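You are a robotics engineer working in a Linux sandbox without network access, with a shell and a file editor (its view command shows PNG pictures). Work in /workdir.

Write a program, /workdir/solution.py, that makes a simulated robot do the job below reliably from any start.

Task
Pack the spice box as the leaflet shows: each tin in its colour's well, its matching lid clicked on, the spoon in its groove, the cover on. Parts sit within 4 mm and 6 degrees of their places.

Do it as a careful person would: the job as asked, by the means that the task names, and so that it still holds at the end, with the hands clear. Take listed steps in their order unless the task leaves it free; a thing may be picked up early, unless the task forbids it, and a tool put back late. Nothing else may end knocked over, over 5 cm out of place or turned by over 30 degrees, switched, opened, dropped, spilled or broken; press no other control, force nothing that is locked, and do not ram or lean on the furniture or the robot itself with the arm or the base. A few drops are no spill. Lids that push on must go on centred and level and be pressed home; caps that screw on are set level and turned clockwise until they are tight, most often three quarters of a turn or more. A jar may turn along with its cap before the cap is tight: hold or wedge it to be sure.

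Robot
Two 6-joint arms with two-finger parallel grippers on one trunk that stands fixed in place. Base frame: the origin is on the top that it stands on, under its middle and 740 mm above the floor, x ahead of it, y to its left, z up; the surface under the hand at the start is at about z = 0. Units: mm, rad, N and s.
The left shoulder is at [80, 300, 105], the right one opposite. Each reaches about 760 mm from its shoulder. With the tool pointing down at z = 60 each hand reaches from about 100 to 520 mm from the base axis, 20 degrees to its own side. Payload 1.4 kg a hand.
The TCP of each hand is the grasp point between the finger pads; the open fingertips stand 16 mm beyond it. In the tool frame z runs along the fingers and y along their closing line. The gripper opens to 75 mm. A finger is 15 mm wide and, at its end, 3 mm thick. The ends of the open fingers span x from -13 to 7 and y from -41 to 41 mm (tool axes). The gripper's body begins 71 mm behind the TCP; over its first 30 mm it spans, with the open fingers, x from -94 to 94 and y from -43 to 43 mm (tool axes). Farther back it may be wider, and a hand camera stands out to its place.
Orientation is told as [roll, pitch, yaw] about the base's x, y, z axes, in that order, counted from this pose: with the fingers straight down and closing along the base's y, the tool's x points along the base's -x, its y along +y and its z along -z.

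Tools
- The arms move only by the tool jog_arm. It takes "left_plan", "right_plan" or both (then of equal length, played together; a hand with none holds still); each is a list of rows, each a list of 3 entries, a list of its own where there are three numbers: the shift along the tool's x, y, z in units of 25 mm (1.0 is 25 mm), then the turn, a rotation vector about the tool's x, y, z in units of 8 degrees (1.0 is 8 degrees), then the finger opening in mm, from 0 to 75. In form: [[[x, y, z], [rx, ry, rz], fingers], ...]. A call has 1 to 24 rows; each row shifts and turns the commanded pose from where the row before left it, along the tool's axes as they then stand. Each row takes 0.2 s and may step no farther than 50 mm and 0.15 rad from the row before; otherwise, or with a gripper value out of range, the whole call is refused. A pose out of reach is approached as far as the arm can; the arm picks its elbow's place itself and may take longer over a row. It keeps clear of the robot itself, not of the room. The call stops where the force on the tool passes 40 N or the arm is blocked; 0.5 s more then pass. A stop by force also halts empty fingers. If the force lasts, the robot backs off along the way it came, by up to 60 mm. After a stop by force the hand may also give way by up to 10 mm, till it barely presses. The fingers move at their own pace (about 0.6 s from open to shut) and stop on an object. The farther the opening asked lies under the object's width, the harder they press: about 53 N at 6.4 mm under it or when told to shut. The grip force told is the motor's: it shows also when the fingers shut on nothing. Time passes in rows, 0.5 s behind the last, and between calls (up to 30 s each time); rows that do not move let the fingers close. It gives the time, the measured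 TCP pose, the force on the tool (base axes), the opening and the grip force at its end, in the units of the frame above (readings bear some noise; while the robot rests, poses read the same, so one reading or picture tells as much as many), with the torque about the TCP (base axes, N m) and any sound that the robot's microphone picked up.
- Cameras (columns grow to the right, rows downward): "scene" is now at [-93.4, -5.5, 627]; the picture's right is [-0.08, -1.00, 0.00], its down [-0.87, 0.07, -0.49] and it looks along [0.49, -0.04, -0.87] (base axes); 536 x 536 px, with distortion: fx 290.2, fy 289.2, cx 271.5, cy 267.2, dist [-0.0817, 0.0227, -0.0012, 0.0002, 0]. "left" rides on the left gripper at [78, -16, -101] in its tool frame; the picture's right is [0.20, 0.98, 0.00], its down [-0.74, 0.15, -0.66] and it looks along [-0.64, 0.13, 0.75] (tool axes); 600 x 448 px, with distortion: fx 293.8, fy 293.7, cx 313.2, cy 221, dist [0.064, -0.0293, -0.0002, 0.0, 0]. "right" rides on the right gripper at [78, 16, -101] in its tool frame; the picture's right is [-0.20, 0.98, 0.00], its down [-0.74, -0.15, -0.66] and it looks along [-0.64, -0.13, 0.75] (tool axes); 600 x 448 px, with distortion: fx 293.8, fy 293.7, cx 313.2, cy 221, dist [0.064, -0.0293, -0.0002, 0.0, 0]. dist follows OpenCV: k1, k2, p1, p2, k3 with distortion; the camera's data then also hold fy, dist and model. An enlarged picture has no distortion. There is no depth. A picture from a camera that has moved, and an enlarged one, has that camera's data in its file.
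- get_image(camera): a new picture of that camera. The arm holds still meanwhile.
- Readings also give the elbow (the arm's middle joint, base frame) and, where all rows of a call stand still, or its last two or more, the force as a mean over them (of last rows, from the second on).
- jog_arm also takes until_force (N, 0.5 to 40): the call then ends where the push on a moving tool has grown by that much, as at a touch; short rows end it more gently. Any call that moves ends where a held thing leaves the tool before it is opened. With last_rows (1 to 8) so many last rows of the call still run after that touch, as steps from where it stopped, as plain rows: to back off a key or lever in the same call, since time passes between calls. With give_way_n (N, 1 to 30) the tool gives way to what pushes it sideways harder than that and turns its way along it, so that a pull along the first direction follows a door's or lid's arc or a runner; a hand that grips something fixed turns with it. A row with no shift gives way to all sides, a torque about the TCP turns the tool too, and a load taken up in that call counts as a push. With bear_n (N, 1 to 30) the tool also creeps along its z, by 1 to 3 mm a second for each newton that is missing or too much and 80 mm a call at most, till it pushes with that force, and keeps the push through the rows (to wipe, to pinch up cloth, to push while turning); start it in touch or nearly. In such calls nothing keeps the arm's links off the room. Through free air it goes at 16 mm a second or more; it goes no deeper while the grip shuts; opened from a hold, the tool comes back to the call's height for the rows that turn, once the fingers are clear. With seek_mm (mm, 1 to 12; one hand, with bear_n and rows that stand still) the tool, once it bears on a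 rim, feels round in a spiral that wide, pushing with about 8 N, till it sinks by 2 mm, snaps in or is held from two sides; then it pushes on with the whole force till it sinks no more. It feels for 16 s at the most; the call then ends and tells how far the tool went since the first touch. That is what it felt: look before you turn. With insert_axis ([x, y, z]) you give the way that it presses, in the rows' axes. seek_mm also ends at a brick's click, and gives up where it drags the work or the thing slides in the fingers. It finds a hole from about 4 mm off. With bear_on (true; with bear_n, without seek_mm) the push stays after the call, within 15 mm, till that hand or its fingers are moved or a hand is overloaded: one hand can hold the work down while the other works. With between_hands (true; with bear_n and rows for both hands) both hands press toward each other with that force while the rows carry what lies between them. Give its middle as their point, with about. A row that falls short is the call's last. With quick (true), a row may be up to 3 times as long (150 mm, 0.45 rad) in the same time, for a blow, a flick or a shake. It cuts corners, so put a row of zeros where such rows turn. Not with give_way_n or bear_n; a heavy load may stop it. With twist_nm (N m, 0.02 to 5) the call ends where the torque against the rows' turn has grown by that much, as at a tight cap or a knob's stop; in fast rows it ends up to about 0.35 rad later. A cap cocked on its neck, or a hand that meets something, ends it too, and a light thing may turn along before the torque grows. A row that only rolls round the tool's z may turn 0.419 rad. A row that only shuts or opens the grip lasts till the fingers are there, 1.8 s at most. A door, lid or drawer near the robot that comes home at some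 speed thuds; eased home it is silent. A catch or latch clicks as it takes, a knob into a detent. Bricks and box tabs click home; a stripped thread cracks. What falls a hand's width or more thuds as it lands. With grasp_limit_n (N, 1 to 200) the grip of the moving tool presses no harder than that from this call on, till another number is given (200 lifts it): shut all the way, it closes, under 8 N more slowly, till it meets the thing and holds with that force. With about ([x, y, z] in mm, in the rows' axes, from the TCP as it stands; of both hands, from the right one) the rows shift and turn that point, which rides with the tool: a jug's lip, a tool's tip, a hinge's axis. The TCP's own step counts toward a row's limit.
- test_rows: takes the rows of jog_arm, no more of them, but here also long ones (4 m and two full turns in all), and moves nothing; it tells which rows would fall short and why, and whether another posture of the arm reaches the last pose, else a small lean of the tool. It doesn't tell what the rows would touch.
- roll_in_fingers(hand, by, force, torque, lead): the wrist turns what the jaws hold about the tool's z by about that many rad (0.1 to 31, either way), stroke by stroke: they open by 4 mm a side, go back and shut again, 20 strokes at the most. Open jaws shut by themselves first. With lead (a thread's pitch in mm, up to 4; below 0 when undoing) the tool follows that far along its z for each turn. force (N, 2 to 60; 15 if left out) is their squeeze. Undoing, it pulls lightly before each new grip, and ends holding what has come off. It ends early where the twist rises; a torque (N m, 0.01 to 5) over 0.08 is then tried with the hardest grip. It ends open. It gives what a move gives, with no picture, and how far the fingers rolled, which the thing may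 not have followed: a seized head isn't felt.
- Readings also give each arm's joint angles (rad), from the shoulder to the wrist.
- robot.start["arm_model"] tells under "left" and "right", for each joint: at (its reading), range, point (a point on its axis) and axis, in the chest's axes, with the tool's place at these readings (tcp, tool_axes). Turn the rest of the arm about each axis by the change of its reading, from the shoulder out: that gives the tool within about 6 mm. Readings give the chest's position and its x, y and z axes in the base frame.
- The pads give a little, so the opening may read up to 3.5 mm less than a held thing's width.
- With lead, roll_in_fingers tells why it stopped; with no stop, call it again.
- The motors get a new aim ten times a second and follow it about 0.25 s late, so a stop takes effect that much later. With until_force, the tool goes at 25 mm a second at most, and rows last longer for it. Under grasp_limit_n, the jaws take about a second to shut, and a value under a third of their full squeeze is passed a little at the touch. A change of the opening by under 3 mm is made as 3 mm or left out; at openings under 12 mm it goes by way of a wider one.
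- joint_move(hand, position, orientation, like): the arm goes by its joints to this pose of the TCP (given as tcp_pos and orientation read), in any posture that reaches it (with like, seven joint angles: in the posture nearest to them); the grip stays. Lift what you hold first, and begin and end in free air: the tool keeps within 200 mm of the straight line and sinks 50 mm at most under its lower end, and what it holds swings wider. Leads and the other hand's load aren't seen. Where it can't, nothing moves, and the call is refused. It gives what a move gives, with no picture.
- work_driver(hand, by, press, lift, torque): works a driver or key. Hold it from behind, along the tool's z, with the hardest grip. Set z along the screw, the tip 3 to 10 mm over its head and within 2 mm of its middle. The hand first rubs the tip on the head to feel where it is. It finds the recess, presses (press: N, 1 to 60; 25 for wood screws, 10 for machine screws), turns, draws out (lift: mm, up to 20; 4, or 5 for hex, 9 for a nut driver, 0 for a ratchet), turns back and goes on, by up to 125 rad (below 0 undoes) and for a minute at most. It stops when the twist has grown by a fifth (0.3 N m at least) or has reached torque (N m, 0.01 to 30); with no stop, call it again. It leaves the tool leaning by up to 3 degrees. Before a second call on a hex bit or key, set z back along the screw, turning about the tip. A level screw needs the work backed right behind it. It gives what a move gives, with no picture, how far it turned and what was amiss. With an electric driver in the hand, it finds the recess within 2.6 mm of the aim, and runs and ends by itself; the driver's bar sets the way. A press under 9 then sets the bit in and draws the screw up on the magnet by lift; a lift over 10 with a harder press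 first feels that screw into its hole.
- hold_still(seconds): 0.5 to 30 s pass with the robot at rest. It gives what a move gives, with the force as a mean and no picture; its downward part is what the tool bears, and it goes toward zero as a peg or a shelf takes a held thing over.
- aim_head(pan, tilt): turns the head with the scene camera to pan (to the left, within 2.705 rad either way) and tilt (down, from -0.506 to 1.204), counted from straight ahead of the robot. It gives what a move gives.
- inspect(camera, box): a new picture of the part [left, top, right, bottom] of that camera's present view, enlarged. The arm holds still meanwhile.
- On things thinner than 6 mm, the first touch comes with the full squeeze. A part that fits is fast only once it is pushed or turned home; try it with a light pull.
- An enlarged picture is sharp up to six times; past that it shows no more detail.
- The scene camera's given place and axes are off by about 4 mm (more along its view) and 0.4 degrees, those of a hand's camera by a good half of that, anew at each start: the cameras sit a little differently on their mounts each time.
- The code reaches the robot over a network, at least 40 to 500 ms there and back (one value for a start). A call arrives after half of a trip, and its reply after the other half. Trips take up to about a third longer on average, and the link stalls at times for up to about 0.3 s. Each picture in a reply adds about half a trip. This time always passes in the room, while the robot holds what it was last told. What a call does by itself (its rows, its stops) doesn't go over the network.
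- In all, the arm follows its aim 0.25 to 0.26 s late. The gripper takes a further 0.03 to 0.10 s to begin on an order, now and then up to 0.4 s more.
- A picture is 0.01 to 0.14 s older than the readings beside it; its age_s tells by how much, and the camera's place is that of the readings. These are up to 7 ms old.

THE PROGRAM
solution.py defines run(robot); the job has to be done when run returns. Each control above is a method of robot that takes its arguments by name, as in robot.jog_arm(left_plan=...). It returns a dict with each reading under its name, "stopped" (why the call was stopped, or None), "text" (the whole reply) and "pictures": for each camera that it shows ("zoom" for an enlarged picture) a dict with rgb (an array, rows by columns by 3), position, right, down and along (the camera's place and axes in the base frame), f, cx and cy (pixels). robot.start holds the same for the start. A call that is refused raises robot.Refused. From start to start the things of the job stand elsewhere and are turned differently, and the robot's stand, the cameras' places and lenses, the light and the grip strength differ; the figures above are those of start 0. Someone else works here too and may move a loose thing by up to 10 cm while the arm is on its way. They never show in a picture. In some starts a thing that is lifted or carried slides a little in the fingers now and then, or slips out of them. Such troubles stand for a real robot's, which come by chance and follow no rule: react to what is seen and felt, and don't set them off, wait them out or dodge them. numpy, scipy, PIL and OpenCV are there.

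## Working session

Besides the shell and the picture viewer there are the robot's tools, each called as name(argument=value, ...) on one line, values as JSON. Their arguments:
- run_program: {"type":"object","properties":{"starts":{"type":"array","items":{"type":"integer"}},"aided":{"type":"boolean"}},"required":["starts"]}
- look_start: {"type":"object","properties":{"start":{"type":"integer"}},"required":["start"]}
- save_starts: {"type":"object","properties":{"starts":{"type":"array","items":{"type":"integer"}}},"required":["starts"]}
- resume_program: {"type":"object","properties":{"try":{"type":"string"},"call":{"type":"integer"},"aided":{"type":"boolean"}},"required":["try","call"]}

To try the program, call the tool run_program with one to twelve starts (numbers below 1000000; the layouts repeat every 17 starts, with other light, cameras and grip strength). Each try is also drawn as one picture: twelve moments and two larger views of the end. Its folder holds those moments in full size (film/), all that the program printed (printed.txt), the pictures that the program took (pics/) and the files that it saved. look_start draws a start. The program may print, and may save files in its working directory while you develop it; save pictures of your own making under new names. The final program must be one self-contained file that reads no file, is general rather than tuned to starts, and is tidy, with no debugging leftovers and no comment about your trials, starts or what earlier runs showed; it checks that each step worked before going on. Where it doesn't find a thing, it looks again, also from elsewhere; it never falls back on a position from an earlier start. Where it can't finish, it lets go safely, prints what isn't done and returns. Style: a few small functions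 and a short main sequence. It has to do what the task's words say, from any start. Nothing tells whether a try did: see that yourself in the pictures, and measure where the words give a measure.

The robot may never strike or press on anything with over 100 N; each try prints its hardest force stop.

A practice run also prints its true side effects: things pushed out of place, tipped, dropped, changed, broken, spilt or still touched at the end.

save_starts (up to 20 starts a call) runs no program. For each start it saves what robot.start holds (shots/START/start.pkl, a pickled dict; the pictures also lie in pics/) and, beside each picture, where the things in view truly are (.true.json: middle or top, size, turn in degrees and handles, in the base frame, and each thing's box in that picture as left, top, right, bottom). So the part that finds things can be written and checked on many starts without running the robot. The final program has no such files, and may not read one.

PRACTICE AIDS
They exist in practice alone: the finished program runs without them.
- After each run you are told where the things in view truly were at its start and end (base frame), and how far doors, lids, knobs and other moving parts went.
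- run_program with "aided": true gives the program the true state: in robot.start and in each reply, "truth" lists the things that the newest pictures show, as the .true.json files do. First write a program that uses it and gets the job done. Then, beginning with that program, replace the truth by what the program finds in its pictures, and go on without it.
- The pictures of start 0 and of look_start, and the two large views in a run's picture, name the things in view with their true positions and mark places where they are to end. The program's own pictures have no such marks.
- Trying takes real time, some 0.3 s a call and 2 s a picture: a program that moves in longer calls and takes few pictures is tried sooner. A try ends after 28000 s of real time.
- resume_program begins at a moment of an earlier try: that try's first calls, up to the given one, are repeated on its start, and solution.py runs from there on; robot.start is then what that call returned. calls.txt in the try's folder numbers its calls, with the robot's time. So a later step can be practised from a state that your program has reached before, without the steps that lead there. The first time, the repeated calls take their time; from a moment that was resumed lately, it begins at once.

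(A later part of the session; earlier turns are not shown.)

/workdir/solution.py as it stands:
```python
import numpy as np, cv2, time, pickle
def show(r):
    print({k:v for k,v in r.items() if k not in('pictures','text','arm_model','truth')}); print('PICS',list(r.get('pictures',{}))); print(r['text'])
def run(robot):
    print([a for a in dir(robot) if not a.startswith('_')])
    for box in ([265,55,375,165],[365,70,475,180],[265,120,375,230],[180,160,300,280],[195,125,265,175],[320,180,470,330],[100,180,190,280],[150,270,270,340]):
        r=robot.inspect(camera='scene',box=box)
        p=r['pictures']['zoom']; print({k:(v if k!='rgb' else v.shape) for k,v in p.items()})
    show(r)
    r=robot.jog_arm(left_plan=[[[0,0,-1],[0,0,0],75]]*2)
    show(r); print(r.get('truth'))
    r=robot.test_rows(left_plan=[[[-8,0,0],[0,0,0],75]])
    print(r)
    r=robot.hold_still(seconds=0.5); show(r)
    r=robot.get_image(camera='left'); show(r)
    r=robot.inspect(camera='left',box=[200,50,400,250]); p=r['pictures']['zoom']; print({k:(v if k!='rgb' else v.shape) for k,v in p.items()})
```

run_program(starts=[14], aided=true)

```text
start 14: the program ran to its end; ended at 4 s after 13 calls; force stops 0; side effects: none; picture: runs/002_start14/film.png
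truly, at the start (base frame, mm): spice box middle [404.0, 101.0, 14.0], turned -87.0 degrees; yellow turmeric tin middle [348.0, 274.0, 20.0], turned -101.0 degrees; black pepper tin middle [356.0, -398.0, 20.0], turned -85.0 degrees; red chilli tin middle [439.0, 375.0, 20.0], turned -85.0 degrees; green fennel tin middle [262.0, 265.0, 20.0], turned -89.0 degrees; white salt tin middle [426.0, -390.0, 20.0], turned -99.0 degrees; brown cumin tin middle [339.0, 359.0, 20.0], turned -82.0 degrees; purple mustard tin middle [424.0, 290.0, 20.0], turned -94.0 degrees; blue dal tin middle [251.0, 352.0, 20.0], turned -58.0 degrees; spice spoon middle [578.0, 168.0, 10.0], turned -80.0 degrees; spice box cover middle [401.0, -243.0, 40.0], turned -89.0 degrees; yellow tin lid middle [190.0, 204.0, 12.0], turned 5.0 degrees; black tin lid middle [452.0, -77.0, 12.0], turned -10.0 degrees; red tin lid middle [503.0, 279.0, 12.0], turned 10.0 degrees; green tin lid middle [172.0, -180.0, 12.0], turned -11.0 degrees; white tin lid middle [510.0, 357.0, 12.0], turned 3.0 degrees
truly, at the end (base frame, mm): spice box middle [404.0, 101.0, 14.0], turned -87.0 degrees; yellow turmeric tin middle [348.0, 274.0, 20.0], turned -101.0 degrees; black pepper tin middle [356.0, -398.0, 20.0], turned -85.0 degrees; red chilli tin middle [439.0, 375.0, 20.0], turned -85.0 degrees; green fennel tin middle [262.0, 265.0, 20.0], turned -89.0 degrees; white salt tin middle [426.0, -390.0, 20.0], turned -99.0 degrees; brown cumin tin middle [339.0, 359.0, 20.0], turned -82.0 degrees; purple mustard tin middle [424.0, 290.0, 20.0], turned -94.0 degrees; blue dal tin middle [251.0, 352.0, 20.0], turned -58.0 degrees; spice spoon middle [578.0, 168.0, 10.0], turned -80.0 degrees; spice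 box cover middle [401.0, -243.0, 40.0], turned -89.0 degrees; yellow tin lid middle [190.0, 204.0, 12.0], turned 5.0 degrees; black tin lid middle [452.0, -77.0, 12.0], turned -10.0 degrees; red tin lid middle [503.0, 279.0, 12.0], turned 10.0 degrees; green tin lid middle [172.0, -180.0, 12.0], turned -11.0 degrees; white tin lid middle [510.0, 357.0, 12.0], turned 3.0 degrees
, 24.0]}, {'name': 'black tin lid', 'centre': [452.0, -77.0, 12.0], 'size': [50.0, 50.0, 24.0], 'yaw': -10.0, 'tilt': 0, 'foot_top_z': [0.0, 24.0]}, {'name': 'red tin lid', 'centre': [503.0, 279.0, 12.0], 'size': [50.0, 50.0, 24.0], 'yaw': 10.0, 'tilt': 0, 'foot_top_z': [0.0, 24.0]}, {'name': 'green tin lid', 'centre': [172.0, -180.0, 12.0], 'size': [50.0, 50.0, 24.0], 'yaw': -11.0, 'tilt': 0, 'foot_top_z': [0.0, 24.0]}, {'name': 'white tin lid', 'centre': [510.0, 357.0, 12.0], 'size': [50.0, 50.0, 24.0], 'yaw': 3.0, 'tilt': 0, 'foot_top_z': [0.0, 24.0]}], 'pictures': {}}
{'stopped': None, 't': 3.9, 'left_tcp_pos': [394.9, 295.1, 153.8], 'left_orientation': [-0.007, -0.002, 0.002], 'left_wrist_force': [-0.8, 0.3, -0.6], 'left_mean force': [-1.68, -0.06, -0.83], 'left_moment': [0.02, 0.0, -0.01], 'left_grip_width': 74.9, 'left_grasp_force': 0.1, 'left_joint angles': [0.009, 0.435, 0.0, 1.18, 1.525, 1.564, 0.01], 'left_elbow': [191.2, 298.9, 345.0], 'right_tcp_pos': [396.8, -295.0, 123.9], 'right_orientation': [0.007, 0.016, 0.0], 'right_wrist_force': [-0.3, 1.4, 0.3], 'right_mean force': [-0.17, 0.18, 0.01], 'right_moment': [0.02, 0.03, 0.01], 'right_grip_width': 74.9, 'right_grasp_force': 0.0, 'right_joint angles': [0.01, 0.443, 0.0, 1.288, 1.426, 1.564, 0.009], 'right_elbow': [193.1, -299.0, 344.0], 'chest position': [0.1, 0.1, 105.1], 'chest axes': [[1.0, 0.0, 0.0], [0.0, 1.0, 0.0], [0.0, 0.0,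 1.0]]}
PICS []
t: 3.9
left_tcp_pos: [394.9, 295.1, 153.8]
left_orientation: [-0.007, -0.002, 0.002]
left_wrist_force: [-0.8, 0.3, -0.6]
left_mean force: [-1.68, -0.06, -0.83]
left_moment: [0.02, 0.0, -0.01]
left_grip_width: 74.9
left_grasp_force: 0.1
left_joint angles: [0.009, 0.435, 0.0, 1.18, 1.525, 1.564, 0.01]
left_elbow: [191.2, 298.9, 345.0]
right_tcp_pos: [396.8, -295.0, 123.9]
right_orientation: [0.007, 0.016, 0.0]
right_wrist_force: [-0.3, 1.4, 0.3]
right_mean force: [-0.17, 0.18, 0.01]
right_moment: [0.02, 0.03, 0.01]
right_grip_width: 74.9
right_grasp_force: 0.0
right_joint angles: [0.01, 0.443, 0.0, 1.288, 1.426, 1.564, 0.009]
right_elbow: [193.1, -299.0, 344.0]
chest position: [0.1, 0.1, 105.1]
chest axes: [[1.0, 0.0, 0.0], [0.0, 1.0, 0.0], [0.0, 0.0, 1.0]]
{'stopped': None, 'taken': ''}
PICS ['left']
taken
{'position': array([316.7, 279.5, 254.2]), 'right': array([-0.2055,  0.9786, -0.0067]), 'down': array([0.7374, 0.1594, 0.6564]), 'along': array([ 0.6433,  0.13  , -0.7545]), 'f': 666.3, 'cx': 329.2, 'cy': 380.9, 'age_s': 0.07, 'rgb': (447, 600, 3)}
```

```bash
cd /workdir; ls runs/002_start14 runs/002_start14/pics; cut -c1-600 runs/002_start14/printed.txt | head -60; cat runs/002_start14/calls.txt
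```

```text
runs/002_start14:
calls.txt
film
film.png
pics
printed.txt
solution.py

runs/002_start14/pics:
000_left.json
000_left.png
000_right.json
000_right.png
000_scene.json
000_scene.png
001_zoom.json
001_zoom.png
002_zoom.json
002_zoom.png
003_zoom.json
003_zoom.png
004_zoom.json
004_zoom.png
005_zoom.json
005_zoom.png
006_zoom.json
006_zoom.png
007_zoom.json
007_zoom.png
008_zoom.json
008_zoom.png
012_left.json
012_left.png
013_zoom.json
013_zoom.png
['Refused', 'start']
{'position': array([ -29.1,  -77.3, 1111.2]), 'right': array([ 0.2275, -0.9738,  0.    ]), 'down': array([-0.9184, -0.2146, -0.3325]), 'along': array([ 0.3238,  0.0757, -0.9431]), 'f': 2426.4, 'cx': 35.0, 'cy': 1022.2, 'age_s': 0.064, 'rgb': (536, 536, 3)}
{'position': array([ -29.1,  -77.3, 1111.2]), 'right': array([ 0.2275, -0.9738,  0.    ]), 'down': array([-0.9184, -0.2146, -0.3325]), 'along': array([ 0.3238,  0.0757, -0.9431]), 'f': 2403.0, 'cx': -439.4, 'cy': 947.2, 'age_s': 0.073, 'rgb': (536, 536, 3)}
{'position': array([ -29.1,  -77.3, 1111.2]), 'right': array([ 0.2275, -0.9738,  0.    ]), 'down': array([-0.9184, -0.2146, -0.3325]), 'along': array([ 0.3238,  0.0757, -0.9431]), 'f': 2463.2, 'cx': 32.8, 'cy': 715.0, 'age_s': 0.073, 'rgb': (536, 536, 3)}
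{'position': array([ -29.1,  -77.3, 1111.2]), 'right': array([ 0.2275, -0.9738,  0.    ]), 'down': array([-0.9184, -0.2146, -0.3325]), 'along': array([ 0.3238,  0.0757, -0.9431]), 'f': 2273.4, 'cx': 408.4, 'cy': 478.8, 'age_s': 0.083, 'rgb': (536, 536, 3)}
{'position': array([ -29.1,  -77.3, 1111.2]), 'right': array([ 0.2275, -0.9738,  0.    ]), 'down': array([-0.9184, -0.2146, -0.3325]), 'along': array([ 0.3238,  0.0757, -0.9431]), 'f': 3899.2, 'cx': 585.5, 'cy': 1165.9, 'age_s': 0.083, 'rgb': (536, 536, 3)}
{'position': array([ -29.1,  -77.3, 1111.2]), 'right': array([ 0.2275, -0.9738,  0.    ]), 'down': array([-0.9184, -0.2146, -0.3325]), 'along': array([ 0.3238,  0.0757, -0.9431]), 'f': 1801.3, 'cx': -170.3, 'cy': 311.2, 'age_s': 0.093, 'rgb': (536, 536, 3)}
{'position': array([ -29.1,  -77.3, 1111.2]), 'right': array([ 0.2275, -0.9738,  0.    ]), 'down': array([-0.9184, -0.2146, -0.3325]), 'along': array([ 0.3238,  0.0757, -0.9431]), 'f': 2712.5, 'cx': 942.0, 'cy': 466.9, 'age_s': 0.093, 'rgb': (536, 536, 3)}
{'position': array([ -29.1,  -77.3, 1111.2]), 'right': array([ 0.2275, -0.9738,  0.    ]), 'down': array([-0.9184, -0.2146, -0.3325]), 'along': array([ 0.3238,  0.0757, -0.9431]), 'f': 2278.2, 'cx': 542.7, 'cy': 98.3, 'age_s': 0.069, 'rgb': (536, 536, 3)}
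{'stopped': None, '4.44 times; it has an f, cx and cy of its own': ''}
PICS ['zoom']
4.44 times; it has an f, cx and cy of its own
{'stopped': None, 't': 2.7, 'left_tcp_pos': [394.8, 295.1, 153.8], 'left_orientation': [-0.007, -0.002, 0.002], 'left_wrist_force': [-1.9, -0.1, -0.3], 'left_moment': [0.0, -0.04, -0.03], 'left_grip_width': 74.9, 'left_grasp_force': 0.2, 'left_joint angles': [0.009, 0.435, 0.0, 1.18, 1.525, 1.564, 0.01], 'left_elbow': [191.2, 298.9, 345.0], 'left hand out of reach, approached as far as the arm can': 'row 2 (row 2: joint 4 at its end (1 is at the shoulder); short by 24.0 mm and 0.0 rad)', 'right_tcp_pos': [396.8, -295.0, 123.9], 'right_orientation': [0.007, 0.016, 0.0], 'right_wrist_force': [-0
PICS []
t: 2.7
left_tcp_pos: [394.8, 295.1, 153.8]
left_orientation: [-0.007, -0.002, 0.002]
left_wrist_force: [-1.9, -0.1, -0.3]
left_moment: [0.0, -0.04, -0.03]
left_grip_width: 74.9
left_grasp_force: 0.2
left_joint angles: [0.009, 0.435, 0.0, 1.18, 1.525, 1.564, 0.01]
left_elbow: [191.2, 298.9, 345.0]
left hand out of reach, approached as far as the arm can: row 2 (row 2: joint 4 at its end (1 is at the shoulder); short by 24.0 mm and 0.0 rad)
right_tcp_pos: [396.8, -295.0, 123.9]
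right_orientation: [0.007, 0.016, 0.0]
right_wrist_force: [-0.3, 0.5, 0.5]
right_moment: [0.0, 0.03, 0.01]
right_grip_width: 74.9
right_grasp_force: 0.0
right_joint angles: [0.01, 0.443, 0.0, 1.288, 1.426, 1.564, 0.009]
right_elbow: [193.1, -299.0, 344.0]
left joints allow a turn about the tool's z of: [2.094, -2.094]
chest position: [0.1, 0.1, 105.1]
chest axes: [[1.0, 0.0, 0.0], [0.0, 1.0, 0.0], [0.0, 0.0, 1.0]]
[{'name': 'spice box', 'centre': [404.0, 101.0, 14.0], 'size': [208.0, 242.0, 28.0], 'yaw': -87.0, 'tilt': 0, 'foot_top_z': [0.0, 28.0]}, {'name': 'yellow turmeric tin', 'centre': [348.0, 274.0, 20.0], 'size': [44.0, 44.0, 40.0], 'yaw': -101.0, 'tilt': 0, 'foot_top_z': [0.0, 40.0]}, {'name': 'black pepper tin', 'centre': [356.0, -398.0, 20.0], 'size': [44.0, 44.0, 40.0], 'yaw': -85.0, 'tilt': 0, 'foot_top_z': [0.0, 40.0]}, {'name': 'red chilli tin', 'centre': [439.0, 375.0, 20.0], 'size': [44.0, 44.0, 40.0], 'yaw': -85.0, 'tilt': 0, 'foot_top_z': [0.0, 40.0]}, {'name': 'green fennel tin', 'cen
{'stopped': None, 'text': 'left hand would fall short: row 1 (row 1: joint 4 at its end (1 is at the shoulder); short by 196.0 mm and 0.0 rad; no clear posture reaches the last pose from here; it does with the tool turned by [0.0, -0.524, 0.0] rad about the base axes)', 'left hand would fall short': 'row 1 (row 1: joint 4 at its end (1 is at the shoulder); short by 196.0 mm and 0.0 rad; no clear posture reaches the last pose from here; it does with the tool turned by [0.0, -0.524, 0.0] rad about the base axes)', 'truth': [{'name': 'spice box', 'centre': [404.0, 101.0, 14.0], 'size': [208.0, 24
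{'stopped': None, 't': 3.9, 'left_tcp_pos': [394.9, 295.1, 153.8], 'left_orientation': [-0.007, -0.002, 0.002], 'left_wrist_force': [-0.8, 0.3, -0.6], 'left_mean force': [-1.68, -0.06, -0.83], 'left_moment': [0.02, 0.0, -0.01], 'left_grip_width': 74.9, 'left_grasp_force': 0.1, 'left_joint angles': [0.009, 0.435, 0.0, 1.18, 1.525, 1.564, 0.01], 'left_elbow': [191.2, 298.9, 345.0], 'right_tcp_pos': [396.8, -295.0, 123.9], 'right_orientation': [0.007, 0.016, 0.0], 'right_wrist_force': [-0.3, 1.4, 0.3], 'right_mean force': [-0.17, 0.18, 0.01], 'right_moment': [0.02, 0.03, 0.01], 'right_grip_width'
PICS []
t: 3.9
left_tcp_pos: [394.9, 295.1, 153.8]
left_orientation: [-0.007, -0.002, 0.002]
left_wrist_force: [-0.8, 0.3, -0.6]
left_mean force: [-1.68, -0.06, -0.83]
left_moment: [0.02, 0.0, -0.01]
left_grip_width: 74.9
left_grasp_force: 0.1
left_joint angles: [0.009, 0.435, 0.0, 1.18, 1.525, 1.564, 0.01]
left_elbow: [191.2, 298.9, 345.0]
right_tcp_pos: [396.8, -295.0, 123.9]
right_orientation: [0.007, 0.016, 0.0]
right_wrist_force: [-0.3, 1.4, 0.3]
right_mean force: [-0.17, 0.18, 0.01]
right_moment: [0.02, 0.03, 0.01]
right_grip_width: 74.9
right_grasp_force: 0.0
right_joint angles: [0.01, 0.443, 0.0, 1.288, 1.426, 1.564, 0.009]
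right_elbow: [193.1, -299.0, 344.0]
chest position: [0.1, 0.1, 105.1]
chest axes: [[1.0, 0.0, 0.0], [0.0, 1.0, 0.0], [0.0, 0.0, 1.0]]
1 0.1 s inspect
2 0.3 s inspect
3 0.5 s inspect
4 0.7 s inspect
5 0.9 s inspect
6 1.1 s inspect
7 1.3 s inspect
8 1.6 s inspect
9 2.7 s jog_arm
10 2.8 s test_rows
11 3.9 s hold_still
12 4.0 s get_image
13 4.2 s inspect
```

```bash
cd /workdir; python3 -c "
import cv2, numpy as np
P=lambda i:cv2.imread(f'runs/002_start14/pics/00{i}_zoom.png')
cv2.imwrite('tmp/a.png',np.vstack([np.hstack([P(1),P(2),P(3)]),np.hstack([P(4),P(5),P(7)])]))
"
```

```text
(no output)
```

View /workdir/tmp/a.png

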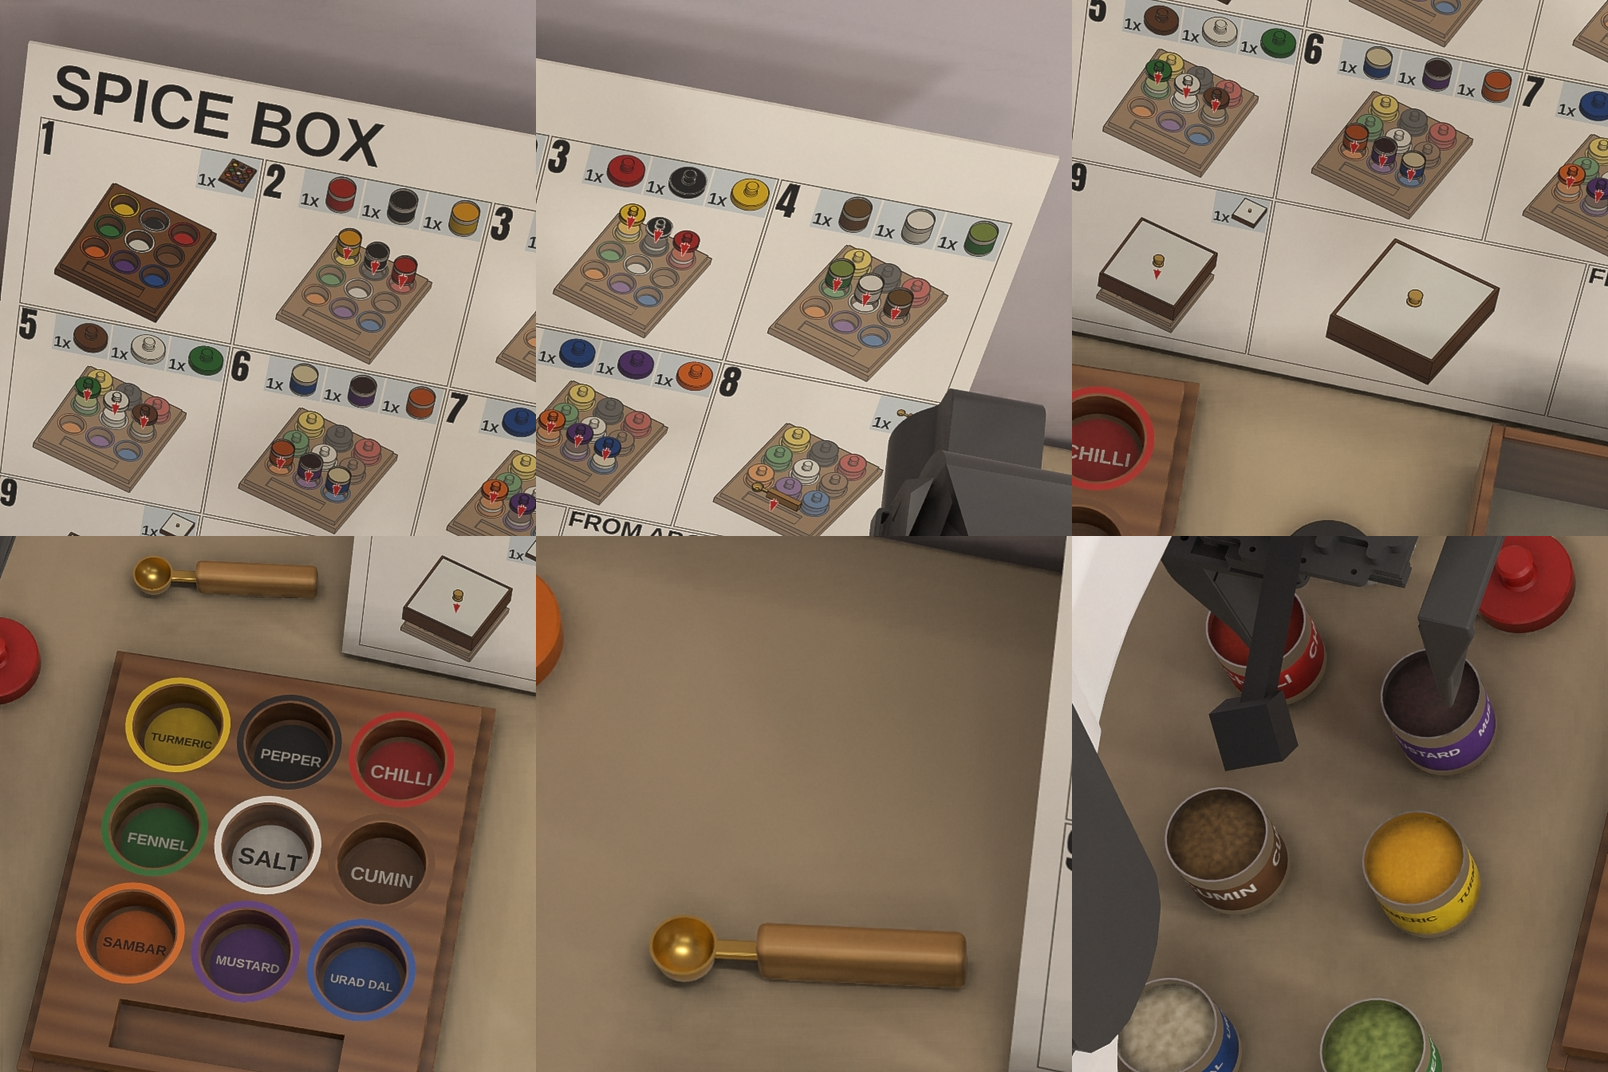

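```bash
cd /workdir; mkdir -p dev; cat > dev/kin.py <<'E'
import numpy as np, pickle
from scipy.spatial.transform import Rotation as Rot
from scipy.optimize import least_squares
DOWN=np.diag([-1.,1.,-1.])
J=[0,1,3,4,5,6]
class Kin:
    def __init__(s,m,chest):
        s.at=np.array(m['at'])[J]; s.rng=np.array(m['range'])[J]; s.pt=np.array(m['point'])[J]+chest
        s.ax=np.array(m['axis'])[J]; s.ax/=np.linalg.norm(s.ax,axis=1)[:,None]
        s.tcp=np.array(m['tcp'])+chest; s.R=Rot.from_matrix(np.array(m['tool_axes']).T).as_matrix()
    def fk(s,q,full=False):
        R=np.eye(3); t=np.zeros(3); pts=[];axs=[]
        for i in range(6):
            pts.append(R@s.pt[i]+t); axs.append(R@s.ax[i])
            Ri=Rot.from_rotvec(s.ax[i]*(q[i]-s.at[i])).as_matrix()
            t=t+R@(s.pt[i]-Ri@s.pt[i]); R=R@Ri
        if full: return R@s.tcp+t,R@s.R,np.array(pts),np.array(axs)
        return R@s.tcp+t,R@s.R
    def ik(s,p,R,q0=None):
        q=np.array(s.at if q0 is None else q0,float)
        for it in range(40):
            p1,R1,pts,axs=s.fk(q,True)
            e=np.r_[p-p1,200*Rot.from_matrix(R@R1.T).as_rotvec()]
            if np.abs(e).max()<0.02: break
            Jm=np.vstack([np.cross(axs,p1-pts).T,200*axs.T])
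            dq=np.linalg.solve(Jm.T@Jm+25*np.eye(6),Jm.T@e)
            q=np.clip(q+dq*min(1,0.4/np.abs(dq).max()),s.rng[:,0],s.rng[:,1])
        return q,np.abs(e).max()
def ori(yaw,lean,roll=0): return Rot.from_euler('xyz',[roll,-lean,yaw]).as_matrix()@DOWN
if __name__=='__main__':
    s=pickle.load(open('shots/0/start.pkl','rb'))
    k=Kin(s['arm_model']['left'],np.array(s['chest position']))
    for lean in [-10,0,10,15,20,25,30,35,40,45]:
        out=[]
        for z in [15,35,60,90,120,150,200,250]:
            ok=[]
            for r in range(40,720,10):
                q,e=k.ik(np.array([60+r,300,z]),ori(0,np.radians(lean)))
                if e<0.5 and q[2]>0.45: ok.append(r)
            out.append(f"z{z}:{min(ok)}-{max(ok)}" if ok else f"z{z}:none")
        print(lean,' '.join(out))
E
python3 dev/kin.py
```

```text
-10 z15:40-410 z35:40-400 z60:40-380 z90:40-350 z120:70-300 z150:none z200:none z250:none
0 z15:40-460 z35:40-450 z60:40-440 z90:40-420 z120:60-390 z150:100-340 z200:none z250:none
10 z15:40-500 z35:40-500 z60:40-490 z90:40-470 z120:50-450 z150:80-430 z200:160-350 z250:none
15 z15:40-520 z35:40-520 z60:40-510 z90:40-490 z120:50-480 z150:70-460 z200:130-400 z250:none
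20 z15:40-550 z35:40-540 z60:40-530 z90:40-520 z120:50-500 z150:60-480 z200:110-440 z250:200-350
25 z15:40-570 z35:40-560 z60:40-550 z90:40-540 z120:40-520 z150:60-510 z200:100-470 z250:160-410
30 z15:60-590 z35:40-580 z60:40-580 z90:40-560 z120:40-550 z150:50-530 z200:80-490 z250:130-450
35 z15:80-610 z35:70-610 z60:50-600 z90:40-590 z120:40-570 z150:50-560 z200:70-520 z250:110-480
40 z15:110-630 z35:100-630 z60:80-620 z90:50-610 z120:40-600 z150:40-580 z200:60-550 z250:90-500
45 z15:130-660 z35:120-650 z60:100-640 z90:80-630 z120:40-620 z150:40-600 z200:50-570 z250:70-530
```

```bash
cd /workdir; cat > dev/base_exp.py <<'E'
import numpy as np, cv2, time, pickle
from scipy.spatial.transform import Rotation as Rot
DOWN=np.diag([-1.,1.,-1.])
LOG=[]
def ori(yaw,lean,roll=0): return Rot.from_euler('xyz',[roll,-lean,yaw]).as_matrix()@DOWN
def read(r,side): return np.array(r[side+'_tcp_pos']),Rot.from_euler('xyz',r[side+'_orientation']).as_matrix()@DOWN
class Arm:
    def __init__(s,robot,side):
        s.robot,s.side=robot,side; s.last=robot.start; s.p,s.R=read(s.last,side); s.grip=75
        s.base=np.array([60,300 if side=='left' else -300])
    def pose(s,x,y,z,lean,dyaw=0,roll=0):
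        return np.array([x,y,z],float),ori(np.arctan2(y-s.base[1],x-s.base[0])+np.radians(dyaw),np.radians(lean),np.radians(roll))
    def go(s,p,R,step=30,hold=0,tag='',**kw):
        rv=Rot.from_matrix(s.R.T@R).as_rotvec()
        n=int(max(1,np.ceil(np.linalg.norm(p-s.p)/step),np.ceil(np.linalg.norm(rv)/0.12)))
        rows=[];Rk=s.R
        for i in range(n):
            rows.append([(Rk.T@(p-s.p)/n/25).tolist(),(np.degrees(rv)/n/8).tolist(),s.grip]); Rk=Rk@Rot.from_rotvec(rv/n).as_matrix()
        rows+=[[[0,0,0],[0,0,0],s.grip]]*hold
        for i in range(0,len(rows),24): r=s.robot.jog_arm(**{s.side+'_plan':rows[i:i+24]},**kw)
        s.p,s.R=np.array(p,float),R; s.last=r
        pm,Rm=read(r,s.side)
        print(tag,s.side,'t',r['t'],'cmd',np.round(p,1),'err',np.round(pm-p,1),np.round(np.degrees(Rot.from_matrix(Rm@R.T).as_rotvec()),1),'F',r[s.side+'_wrist_force'],'g',r[s.side+'_grip_width'],r['stopped'],[ (k,v) for k,v in r.items() if 'reach' in k or 'sound' in k])
        LOG.append(dict(kind='move',side=s.side,p=s.p,R=R,r={k:v for k,v in r.items() if k!='pictures'}))
        return r
    def pic(s,box=None):
        r=s.robot.get_image(camera=s.side) if box is None else s.robot.inspect(camera=s.side,box=box)
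        pic=next(iter(r['pictures'].values()))
        LOG.append(dict(kind='pic',side=s.side,pic=pic,truth=r.get('truth'),r={k:v for k,v in s.last.items() if k!='pictures'}))
        return pic
def save(): pickle.dump(LOG,open('log.pkl','wb'))
E
cat dev/base_exp.py > solution.py; cat >> solution.py <<'E'
def run(robot):
    L=Arm(robot,'left'); R=Arm(robot,'right')
    for i in range(3): L.go(L.p,L.R,tag='zero')
    L.go(*L.pose(330,200,150,10)); L.pic()
    for a in [(380,130,140,10),(330,150,110,0),(400,110,100,10),(380,130,130,20),(440,80,110,15),(380,130,130,10,30),(380,130,130,10,-30),(380,130,130,10,0,12),(380,130,130,10,0,-12),(380,130,140,10),(300,170,200,15),(400,110,90,25),(380,130,140,10)]:
        L.go(*L.pose(*a)); L.pic()
    p0=L.p.copy()
    for d in np.eye(3):
        for k in [1,2,3,4,5,4,3,2,1,0]: L.go(p0+d*k,L.R,tag='small')
    L.go(*L.pose(300,300,160,15)); L.pic()
    L.go(*L.pose(450,300,160,25)); L.pic()
    L.go(*L.pose(200,300,160,5)); L.pic()
    R.go(*R.pose(380,-280,160,15)); R.pic()
    for a in [(330,-100,160,15),(340,40,150,20),(380,80,120,30),(330,60,100,15),(400,100,100,35),(340,40,150,20),(200,-200,160,5),(200,-330,160,5),(400,-380,160,15)]:
        R.go(*R.pose(*a)); R.pic()
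    save()
E
```

```text
(no output)
```

run_program(starts=[14,0,8])

```text
start 14: the program ran to its end; ended at 77 s after 87 calls; force stops 0; side effects: none; picture: runs/003_start14/film.png
truly, at the start (base frame, mm): spice box middle [404.0, 101.0, 14.0], turned -87.0 degrees; yellow turmeric tin middle [348.0, 274.0, 20.0], turned -101.0 degrees; black pepper tin middle [356.0, -398.0, 20.0], turned -85.0 degrees; red chilli tin middle [439.0, 375.0, 20.0], turned -85.0 degrees; green fennel tin middle [262.0, 265.0, 20.0], turned -89.0 degrees; white salt tin middle [426.0, -390.0, 20.0], turned -99.0 degrees; brown cumin tin middle [339.0, 359.0, 20.0], turned -82.0 degrees; purple mustard tin middle [424.0, 290.0, 20.0], turned -94.0 degrees; blue dal tin middle [251.0, 352.0, 20.0], turned -58.0 degrees; spice spoon middle [578.0, 168.0, 10.0], turned -80.0 degrees; spice box cover middle [401.0, -243.0, 40.0], turned -89.0 degrees; yellow tin lid middle [190.0, 204.0, 12.0], turned 5.0 degrees; black tin lid middle [452.0, -77.0, 12.0], turned -10.0 degrees; red tin lid middle [503.0, 279.0, 12.0], turned 10.0 degrees; green tin lid middle [172.0, -180.0, 12.0], turned -11.0 degrees; white tin lid middle [510.0, 357.0, 12.0], turned 3.0 degrees
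truly, at the end (base frame, mm): spice box middle [404.0, 101.0, 14.0], turned -87.0 degrees; yellow turmeric tin middle [348.0, 274.0, 20.0], turned -101.0 degrees; black pepper tin middle [356.0, -398.0, 20.0], turned -85.0 degrees; red chilli tin middle [439.0, 375.0, 20.0], turned -85.0 degrees; green fennel tin middle [262.0, 265.0, 20.0], turned -89.0 degrees; white salt tin middle [426.0, -390.0, 20.0], turned -99.0 degrees; brown cumin tin middle [339.0, 359.0, 20.0], turned -82.0 degrees; purple mustard tin middle [424.0, 290.0, 20.0], turned -94.0 degrees; blue dal tin middle [251.0, 352.0, 20.0], turned -58.0 degrees; spice spoon middle [578.0, 168.0, 10.0], turned -80.0 degrees; spice box cover middle [401.0, -243.0, 40.0], turned -89.0 degrees; yellow tin lid middle [190.0, 204.0, 12.0], turned 5.0 degrees; black tin lid middle [452.0, -77.0, 12.0], turned -10.0 degrees; red tin lid middle [503.0, 279.0, 12.0], turned 10.0 degrees; green tin lid middle [172.0, -180.0, 12.0], turned -11.0 degrees; white tin lid middle [510.0, 357.0, 12.0], turned 3.0 degrees
eft t 43.4 cmd [380. 130. 141.] err [-0.4  1.7 -4. ] [ 0.3  0.5 -0.3] F [0.0, 0.1, -0.6] g 74.9 None []
small left t 44.3 cmd [380. 130. 142.] err [-0.7  1.8 -4.9] [ 0.3  0.6 -0.3] F [0.2, -0.4, -1.0] g 74.9 None []
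small left t 45.1 cmd [380. 130. 143.] err [-0.2  1.4 -3.9] [ 0.2  0.4 -0.3] F [0.3, 0.0, -0.7] g 74.9 None []
small left t 45.9 cmd [380. 130. 144.] err [-0.7  1.7 -4.8] [ 0.3  0.5 -0.3] F [-0.7, 0.0, 0.4] g 74.9 None []
small left t 46.8 cmd [380. 130. 145.] err [ 0.   1.5 -3.3] [ 0.2  0.4 -0.2] F [-1.3, -0.3, -1.1] g 74.9 None []
small left t 47.6 cmd [380. 130. 144.] err [ 0.   1.5 -2.3] [ 0.2  0.4 -0.2] F [0.0, 0.5, -0.6] g 74.9 None []
small left t 48.5 cmd [380. 130. 143.] err [ 0.   1.3 -1.3] [ 0.2  0.4 -0.2] F [0.6, 0.1, -0.7] g 74.9 None []
small left t 49.3 cmd [380. 130. 142.] err [ 0.1  1.5 -0.3] [ 0.2  0.4 -0.2] F [1.1, -0.7, 0.1] g 74.9 None []
small left t 50.1 cmd [380. 130. 141.] err [0.4 1.1 0.6] [ 0.1  0.3 -0.2] F [0.5, 0.2, -0.2] g 74.9 None []
small left t 51.0 cmd [380. 130. 140.] err [1.  1.1 1.4] [ 0.   0.1 -0.2] F [0.0, -0.9, 0.4] g 74.9 None []
 left t 53.0 cmd [300. 300. 160.] err [ 2.4 -1.   0.9] [ 0.4 -0.3 -0.1] F [0.8, 0.1, 0.8] g 74.9 None []
 left t 54.9 cmd [450. 300. 160.] err [-4.6 -1.7  0.6] [0.1 0.6 0.2] F [-2.2, 0.1, -1.1] g 74.9 None []
 left t 57.5 cmd [200. 300. 160.] err [5.1 0.9 1.4] [ 0.1 -0.4  0. ] F [1.3, -0.9, 1.5] g 74.9 None []
 right t 59.0 cmd [ 380. -280.  160.] err [ 1.4 -0.4 -1.6] [ 0.2  0.6 -0.5] F [2.7, -0.8, 2.0] g 74.9 None []
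 right t 61.2 cmd [ 330. -100.  160.] err [-0.9 -0.6 -1.5] [ 0.3  0.  -0.6] F [-1.4, -0.8, -1.1] g 74.9 None []
 right t 63.1 cmd [340.  40. 150.] err [ 0.6 -2.6  0.6] [ 0.3 -0.2 -0.6] F [-1.5, -2.7, -0.7] g 74.9 None []
 right t 64.5 cmd [380.  80. 120.] err [-1.6 -1.5  7. ] [ 0.3 -0.1 -0.1] F [0.2, -0.3, 0.8] g 74.9 None []
 right t 66.0 cmd [330.  60. 100.] err [ 1.  -1.3  3.4] [ 0.7 -0.5 -0.2] F [-0.7, -0.5, 0.0] g 74.9 None []
 right t 67.4 cmd [400. 100. 100.] err [-2.8  1.9 -7.4] [-1.1  0.8  0.4] F [1.1, 0.4, 0.2] g 74.9 None []
 right t 69.1 cmd [340.  40. 150.] err [ 1.6 -0.6 -8.8] [-0.8  0.7 -0.1] F [0.4, -0.3, -1.4] g 74.9 None []
 right t 71.9 cmd [ 200. -200.  160.] err [2.1 3.4 0.8] [ 0.4 -0.5  0.2] F [0.4, 1.2, 1.4] g 74.9 None []
 right t 74.2 cmd [ 200. -330.  160.] err [-0.1  1.4  0.3] [-0.2 -0.   0.1] F [-0.3, 1.4, -1.2] g 74.9 None []
 right t 76.4 cmd [ 400. -380.  160.] err [-5.7  2.   0.1] [-0.1  0.4  0.1] F [-1.7, 0.3, -2.4] g 74.9 None []

start 0: the program ran to its end; ended at 89 s after 87 calls; force stops 0; side effects: none; picture: runs/003_start0/film.png
truly, at the start (base frame, mm): spice box middle [394.0, 114.0, 14.0], turned -94.0 degrees; yellow turmeric tin middle [367.0, 268.0, 20.0], turned -83.0 degrees; black pepper tin middle [226.0, -306.0, 20.0], turned -65.0 degrees; red chilli tin middle [433.0, 364.0, 20.0], turned -85.0 degrees; green fennel tin middle [216.0, 248.0, 20.0], turned -75.0 degrees; white salt tin middle [433.0, -402.0, 20.0], turned -90.0 degrees; brown cumin tin middle [352.0, 364.0, 20.0], turned -77.0 degrees; purple mustard tin middle [445.0, 290.0, 20.0], turned -82.0 degrees; blue dal tin middle [272.0, 338.0, 20.0], turned -82.0 degrees; spice spoon middle [607.0, 169.0, 10.0], turned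 -79.0 degrees; spice box cover middle [410.0, -254.0, 40.0], turned -91.0 degrees; yellow tin lid middle [174.0, 175.0, 12.0], turned -13.0 degrees; black tin lid middle [489.0, -47.0, 12.0], turned 21.0 degrees; red tin lid middle [522.0, 283.0, 12.0], turned 9.0 degrees; green tin lid middle [135.0, -82.0, 12.0], turned -20.0 degrees; white tin lid middle [523.0, 360.0, 12.0], turned 6.0 degrees
truly, at the end (base frame, mm): spice box middle [394.0, 114.0, 14.0], turned -94.0 degrees; yellow turmeric tin middle [367.0, 268.0, 20.0], turned -83.0 degrees; black pepper tin middle [226.0, -306.0, 20.0], turned -65.0 degrees; red chilli tin middle [433.0, 364.0, 20.0], turned -85.0 degrees; green fennel tin middle [216.0, 248.0, 20.0], turned -75.0 degrees; white salt tin middle [433.0, -402.0, 20.0], turned -90.0 degrees; brown cumin tin middle [352.0, 364.0, 20.0], turned -77.0 degrees; purple mustard tin middle [445.0, 290.0, 20.0], turned -82.0 degrees; blue dal tin middle [272.0, 338.0, 20.0], turned -82.0 degrees; spice spoon middle [607.0, 169.0, 10.0], turned -79.0 degrees; spice box cover middle [410.0, -254.0, 40.0], turned -91.0 degrees; yellow tin lid middle [174.0, 175.0, 12.0], turned -13.0 degrees; black tin lid middle [489.0, -47.0, 12.0], turned 21.0 degrees; red tin lid middle [522.0, 283.0, 12.0], turned 9.0 degrees; green tin lid middle [135.0, -82.0, 12.0], turned -20.0 degrees; white tin lid middle [523.0, 360.0, 12.0], turned 6.0 degrees
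d [380. 130. 141.] err [-0.6  0.2 -2.5] [ 0.2  0.4 -0.3] F [-0.7, 1.0, -0.9] g 74.9 None []
small left t 51.9 cmd [380. 130. 142.] err [-0.1  0.  -2.2] [ 0.1  0.2 -0.3] F [-0.6, 0.4, -0.6] g 74.9 None []
small left t 52.9 cmd [380. 130. 143.] err [-0.2 -0.1 -3.2] [ 0.1  0.2 -0.3] F [-0.8, -1.4, -0.7] g 74.9 None []
small left t 53.8 cmd [380. 130. 144.] err [-0.7  0.6 -3.3] [ 0.2  0.3 -0.3] F [-1.1, 0.3, -0.4] g 74.9 None []
small left t 54.8 cmd [380. 130. 145.] err [-0.3  0.  -2.4] [ 0.1  0.2 -0.3] F [-0.5, 1.0, -0.8] g 74.9 None []
small left t 55.7 cmd [380. 130. 144.] err [-0.3 -0.1 -1.4] [ 0.1  0.2 -0.3] F [-0.6, 0.1, -0.3] g 74.9 None []
small left t 56.7 cmd [380. 130. 143.] err [-0.2  0.1 -0.3] [ 0.1  0.2 -0.3] F [-0.3, -0.7, -0.4] g 74.9 None []
small left t 57.7 cmd [380. 130. 142.] err [-0.3 -0.1  0.6] [ 0.1  0.2 -0.3] F [0.7, 0.2, -0.7] g 74.9 None []
small left t 58.6 cmd [380. 130. 141.] err [ 0.1 -0.2  1.6] [ 0.   0.1 -0.3] F [1.5, -0.5, 0.3] g 74.9 None []
small left t 59.6 cmd [380. 130. 140.] err [0.2 0.4 1.6] [ 0.   0.1 -0.3] F [1.2, -1.2, 0.5] g 74.9 None []
 left t 61.8 cmd [300. 300. 160.] err [ 2.1 -1.1  0.1] [ 0.4 -0.1  0.3] F [0.7, -0.7, 1.8] g 74.9 None []
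 left t 63.9 cmd [450. 300. 160.] err [-5.8 -1.7  0.6] [0.2 0.3 0.1] F [-1.3, -0.7, -1.1] g 74.9 None []
 left t 66.9 cmd [200. 300. 160.] err [ 3.7 -0.2  0.9] [ 0.4 -0.8 -0.2] F [1.1, 0.9, 1.2] g 74.9 None []
 right t 68.8 cmd [ 380. -280.  160.] err [ 0.5 -1.5 -1.7] [ 0.3  0.8 -0.8] F [1.8, -1.0, 0.2] g 74.9 None []
 right t 71.3 cmd [ 330. -100.  160.] err [ 1.2 -3.3 -0.1] [ 0.2 -0.  -0.8] F [-1.0, 0.4, -0.1] g 74.9 None []
 right t 73.4 cmd [340.  40. 150.] err [-0.3 -2.2  4.5] [ 0.4 -0.2 -0.5] F [0.2, -0.3, -0.6] g 74.9 None []
 right t 75.2 cmd [380.  80. 120.] err [-1.7 -1.1  8.3] [ 0.2 -0.5 -0.1] F [-0.6, -0.4, 0.1] g 74.9 None []
 right t 76.9 cmd [330.  60. 100.] err [ 0.6 -1.   2.7] [ 0.6 -0.5 -0.2] F [-2.7, -0.8, -1.5] g 74.9 None []
 right t 78.7 cmd [400. 100. 100.] err [-1.2 -0.9 -7.2] [-1.3  0.8  0.2] F [-0.7, 0.1, 0.1] g 74.9 None []
 right t 80.7 cmd [340.  40. 150.] err [  2.8   0.5 -10.2] [-0.6  0.8 -0.1] F [0.6, 1.3, -0.3] g 74.9 None []
 right t 83.8 cmd [ 200. -200.  160.] err [ 0.7  2.4 -0.1] [ 0.5 -0.4 -0.1] F [0.5, 1.2, 1.0] g 74.9 None []
 right t 86.4 cmd [ 200. -330.  160.] err [0.2 0.5 0.2] [-0.2 -0.3  1.5] F [-0.4, -0.3, 1.0] g 74.9 None []
 right t 88.9 cmd [ 400. -380.  160.] err [-2.4  5.5 -0.1] [0.  0.1 0.4] F [-2.0, 0.8, -0.4] g 74.9 None []

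start 8: the program ran to its end; ended at 74 s after 87 calls; force stops 0; side effects: none; picture: runs/003_start8/film.png
truly, at the start (base frame, mm): spice box middle [397.0, 106.0, 14.0], turned -87.0 degrees; yellow turmeric tin middle [339.0, 268.0, 20.0], turned -105.0 degrees; black pepper tin middle [354.0, -400.0, 20.0], turned -95.0 degrees; red chilli tin middle [432.0, 345.0, 20.0], turned -109.0 degrees; green fennel tin middle [264.0, 266.0, 20.0], turned -123.0 degrees; white salt tin middle [433.0, -402.0, 20.0], turned -90.0 degrees; brown cumin tin middle [346.0, 398.0, 20.0], turned -107.0 degrees; orange sambar tin middle [178.0, -276.0, 20.0], turned -73.0 degrees; purple mustard tin middle [428.0, 274.0, 20.0], turned -107.0 degrees; blue dal tin middle [262.0, 357.0, 20.0], turned -84.0 degrees; spice spoon middle [570.0, 166.0, 10.0], turned -82.0 degrees; spice box cover middle [405.0, -250.0, 40.0], turned -93.0 degrees; yellow tin lid middle [223.0, 174.0, 12.0], turned 8.0 degrees; black tin lid middle [432.0, -56.0, 12.0], turned 31.0 degrees; red tin lid middle [524.0, 270.0, 12.0], turned -3.0 degrees; green tin lid middle [132.0, -114.0, 12.0], turned 8.0 degrees
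truly, at the end (base frame, mm): spice box middle [397.0, 106.0, 14.0], turned -87.0 degrees; yellow turmeric tin middle [339.0, 268.0, 20.0], turned -105.0 degrees; black pepper tin middle [354.0, -400.0, 20.0], turned -95.0 degrees; red chilli tin middle [432.0, 345.0, 20.0], turned -109.0 degrees; green fennel tin middle [264.0, 266.0, 20.0], turned -123.0 degrees; white salt tin middle [433.0, -402.0, 20.0], turned -90.0 degrees; brown cumin tin middle [346.0, 398.0, 20.0], turned -107.0 degrees; orange sambar tin middle [178.0, -276.0, 20.0], turned -73.0 degrees; purple mustard tin middle [428.0, 274.0, 20.0], turned -107.0 degrees; blue dal tin middle [262.0, 357.0, 20.0], turned -84.0 degrees; spice spoon middle [570.0, 166.0, 10.0], turned -82.0 degrees; spice box cover middle [405.0, -250.0, 40.0], turned -93.0 degrees; yellow tin lid middle [223.0, 174.0, 12.0], turned 8.0 degrees; black tin lid middle [432.0, -56.0, 12.0], turned 31.0 degrees; red tin lid middle [524.0, 270.0, 12.0], turned -3.0 degrees; green tin lid middle [132.0, -114.0, 12.0], turned 8.0 degrees
d [380. 130. 141.] err [-1.2  0.5 -3.2] [ 0.   0.5 -0.4] F [-0.9, 0.1, -1.2] g 74.9 None []
small left t 43.0 cmd [380. 130. 142.] err [-1.1  0.5 -4.2] [-0.   0.4 -0.4] F [-0.2, 0.9, -0.2] g 74.9 None []
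small left t 43.8 cmd [380. 130. 143.] err [-0.3  0.1 -4.1] [-0.1  0.3 -0.2] F [-0.2, 0.3, -0.4] g 74.9 None []
small left t 44.6 cmd [380. 130. 144.] err [-0.2 -0.7 -2.3] [-0.2  0.1 -0.3] F [-0.6, 1.0, -1.3] g 74.9 None []
small left t 45.4 cmd [380. 130. 145.] err [ 0.1 -0.6 -1.1] [-0.2  0.  -0.2] F [-0.4, 0.0, -1.1] g 74.9 None []
small left t 46.2 cmd [380. 130. 144.] err [ 0.2 -0.6  0. ] [-0.2  0.  -0.2] F [-0.1, -0.7, -0.6] g 74.9 None []
small left t 47.0 cmd [380. 130. 143.] err [ 0.3 -0.7  0.9] [-0.2  0.  -0.2] F [0.4, -0.3, -0.3] g 74.9 None []
small left t 47.8 cmd [380. 130. 142.] err [ 0.4 -0.8  1.8] [-0.2 -0.1 -0.2] F [-0.5, 0.2, -0.6] g 74.9 None []
small left t 48.6 cmd [380. 130. 141.] err [-0.1 -0.6  1.9] [-0.2  0.  -0.2] F [0.9, -0.6, 0.4] g 74.9 None []
small left t 49.5 cmd [380. 130. 140.] err [ 0.3 -0.5  1.6] [-0.2  0.  -0.2] F [1.1, 0.0, 0.4] g 74.9 None []
 left t 51.5 cmd [300. 300. 160.] err [ 3.1 -0.4 -0.9] [ 0.3  0.5 -0.3] F [1.1, -0.7, 0.3] g 74.9 None []
 left t 53.2 cmd [450. 300. 160.] err [-1.7 -1.5 -1.5] [ 0.1  0.4 -0.1] F [-0.5, -0.4, -0.9] g 74.9 None []
 left t 55.8 cmd [200. 300. 160.] err [ 3.1 -0.3  0.4] [ 0.2 -0.7 -0.3] F [-0.4, 0.3, 0.4] g 74.9 None []
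 right t 57.1 cmd [ 380. -280.  160.] err [ 0.8 -1.4 -1.6] [ 0.4  0.9 -0.5] F [1.8, 0.9, 0.5] g 74.9 None []
 right t 59.3 cmd [ 330. -100.  160.] err [ 0.  -3.6 -0.7] [ 0.3  0.  -0.5] F [-0.5, -1.0, -1.0] g 74.9 None []
 right t 61.0 cmd [340.  40. 150.] err [ 1.2 -0.5  3.4] [ 0.8 -0.1 -0.5] F [-1.3, -0.9, -1.7] g 74.9 None []
 right t 62.4 cmd [380.  80. 120.] err [-2.1  0.3  6.3] [ 0.8 -0.2 -0.1] F [1.3, 1.1, 1.4] g 74.9 None []
 right t 63.8 cmd [330.  60. 100.] err [ 0.6 -0.1  4.5] [ 1.  -0.5  0. ] F [-1.1, -2.4, -0.1] g 74.9 None []
 right t 65.1 cmd [400. 100. 100.] err [-1.8 -0.6 -5.3] [-1.   0.7  0. ] F [1.4, 1.8, 0.7] g 74.9 None []
 right t 66.7 cmd [340.  40. 150.] err [ 0.8 -3.  -8.6] [-0.7  0.7 -0.1] F [0.3, 1.0, -0.8] g 74.9 None []
 right t 69.4 cmd [ 200. -200.  160.] err [2.3 3.6 2.4] [ 0.2 -0.5  0.1] F [0.8, 0.2, 0.5] g 74.9 None []
 right t 71.6 cmd [ 200. -330.  160.] err [1.3 0.  1.8] [-0.6 -0.3  0.1] F [0.5, 0.6, -0.4] g 74.9 None []
 right t 73.8 cmd [ 400. -380.  160.] err [-6.   1.4 -1.9] [-0.3  0.4  0. ] F [-1.6, 0.0, -1.3] g 74.9 None []
```

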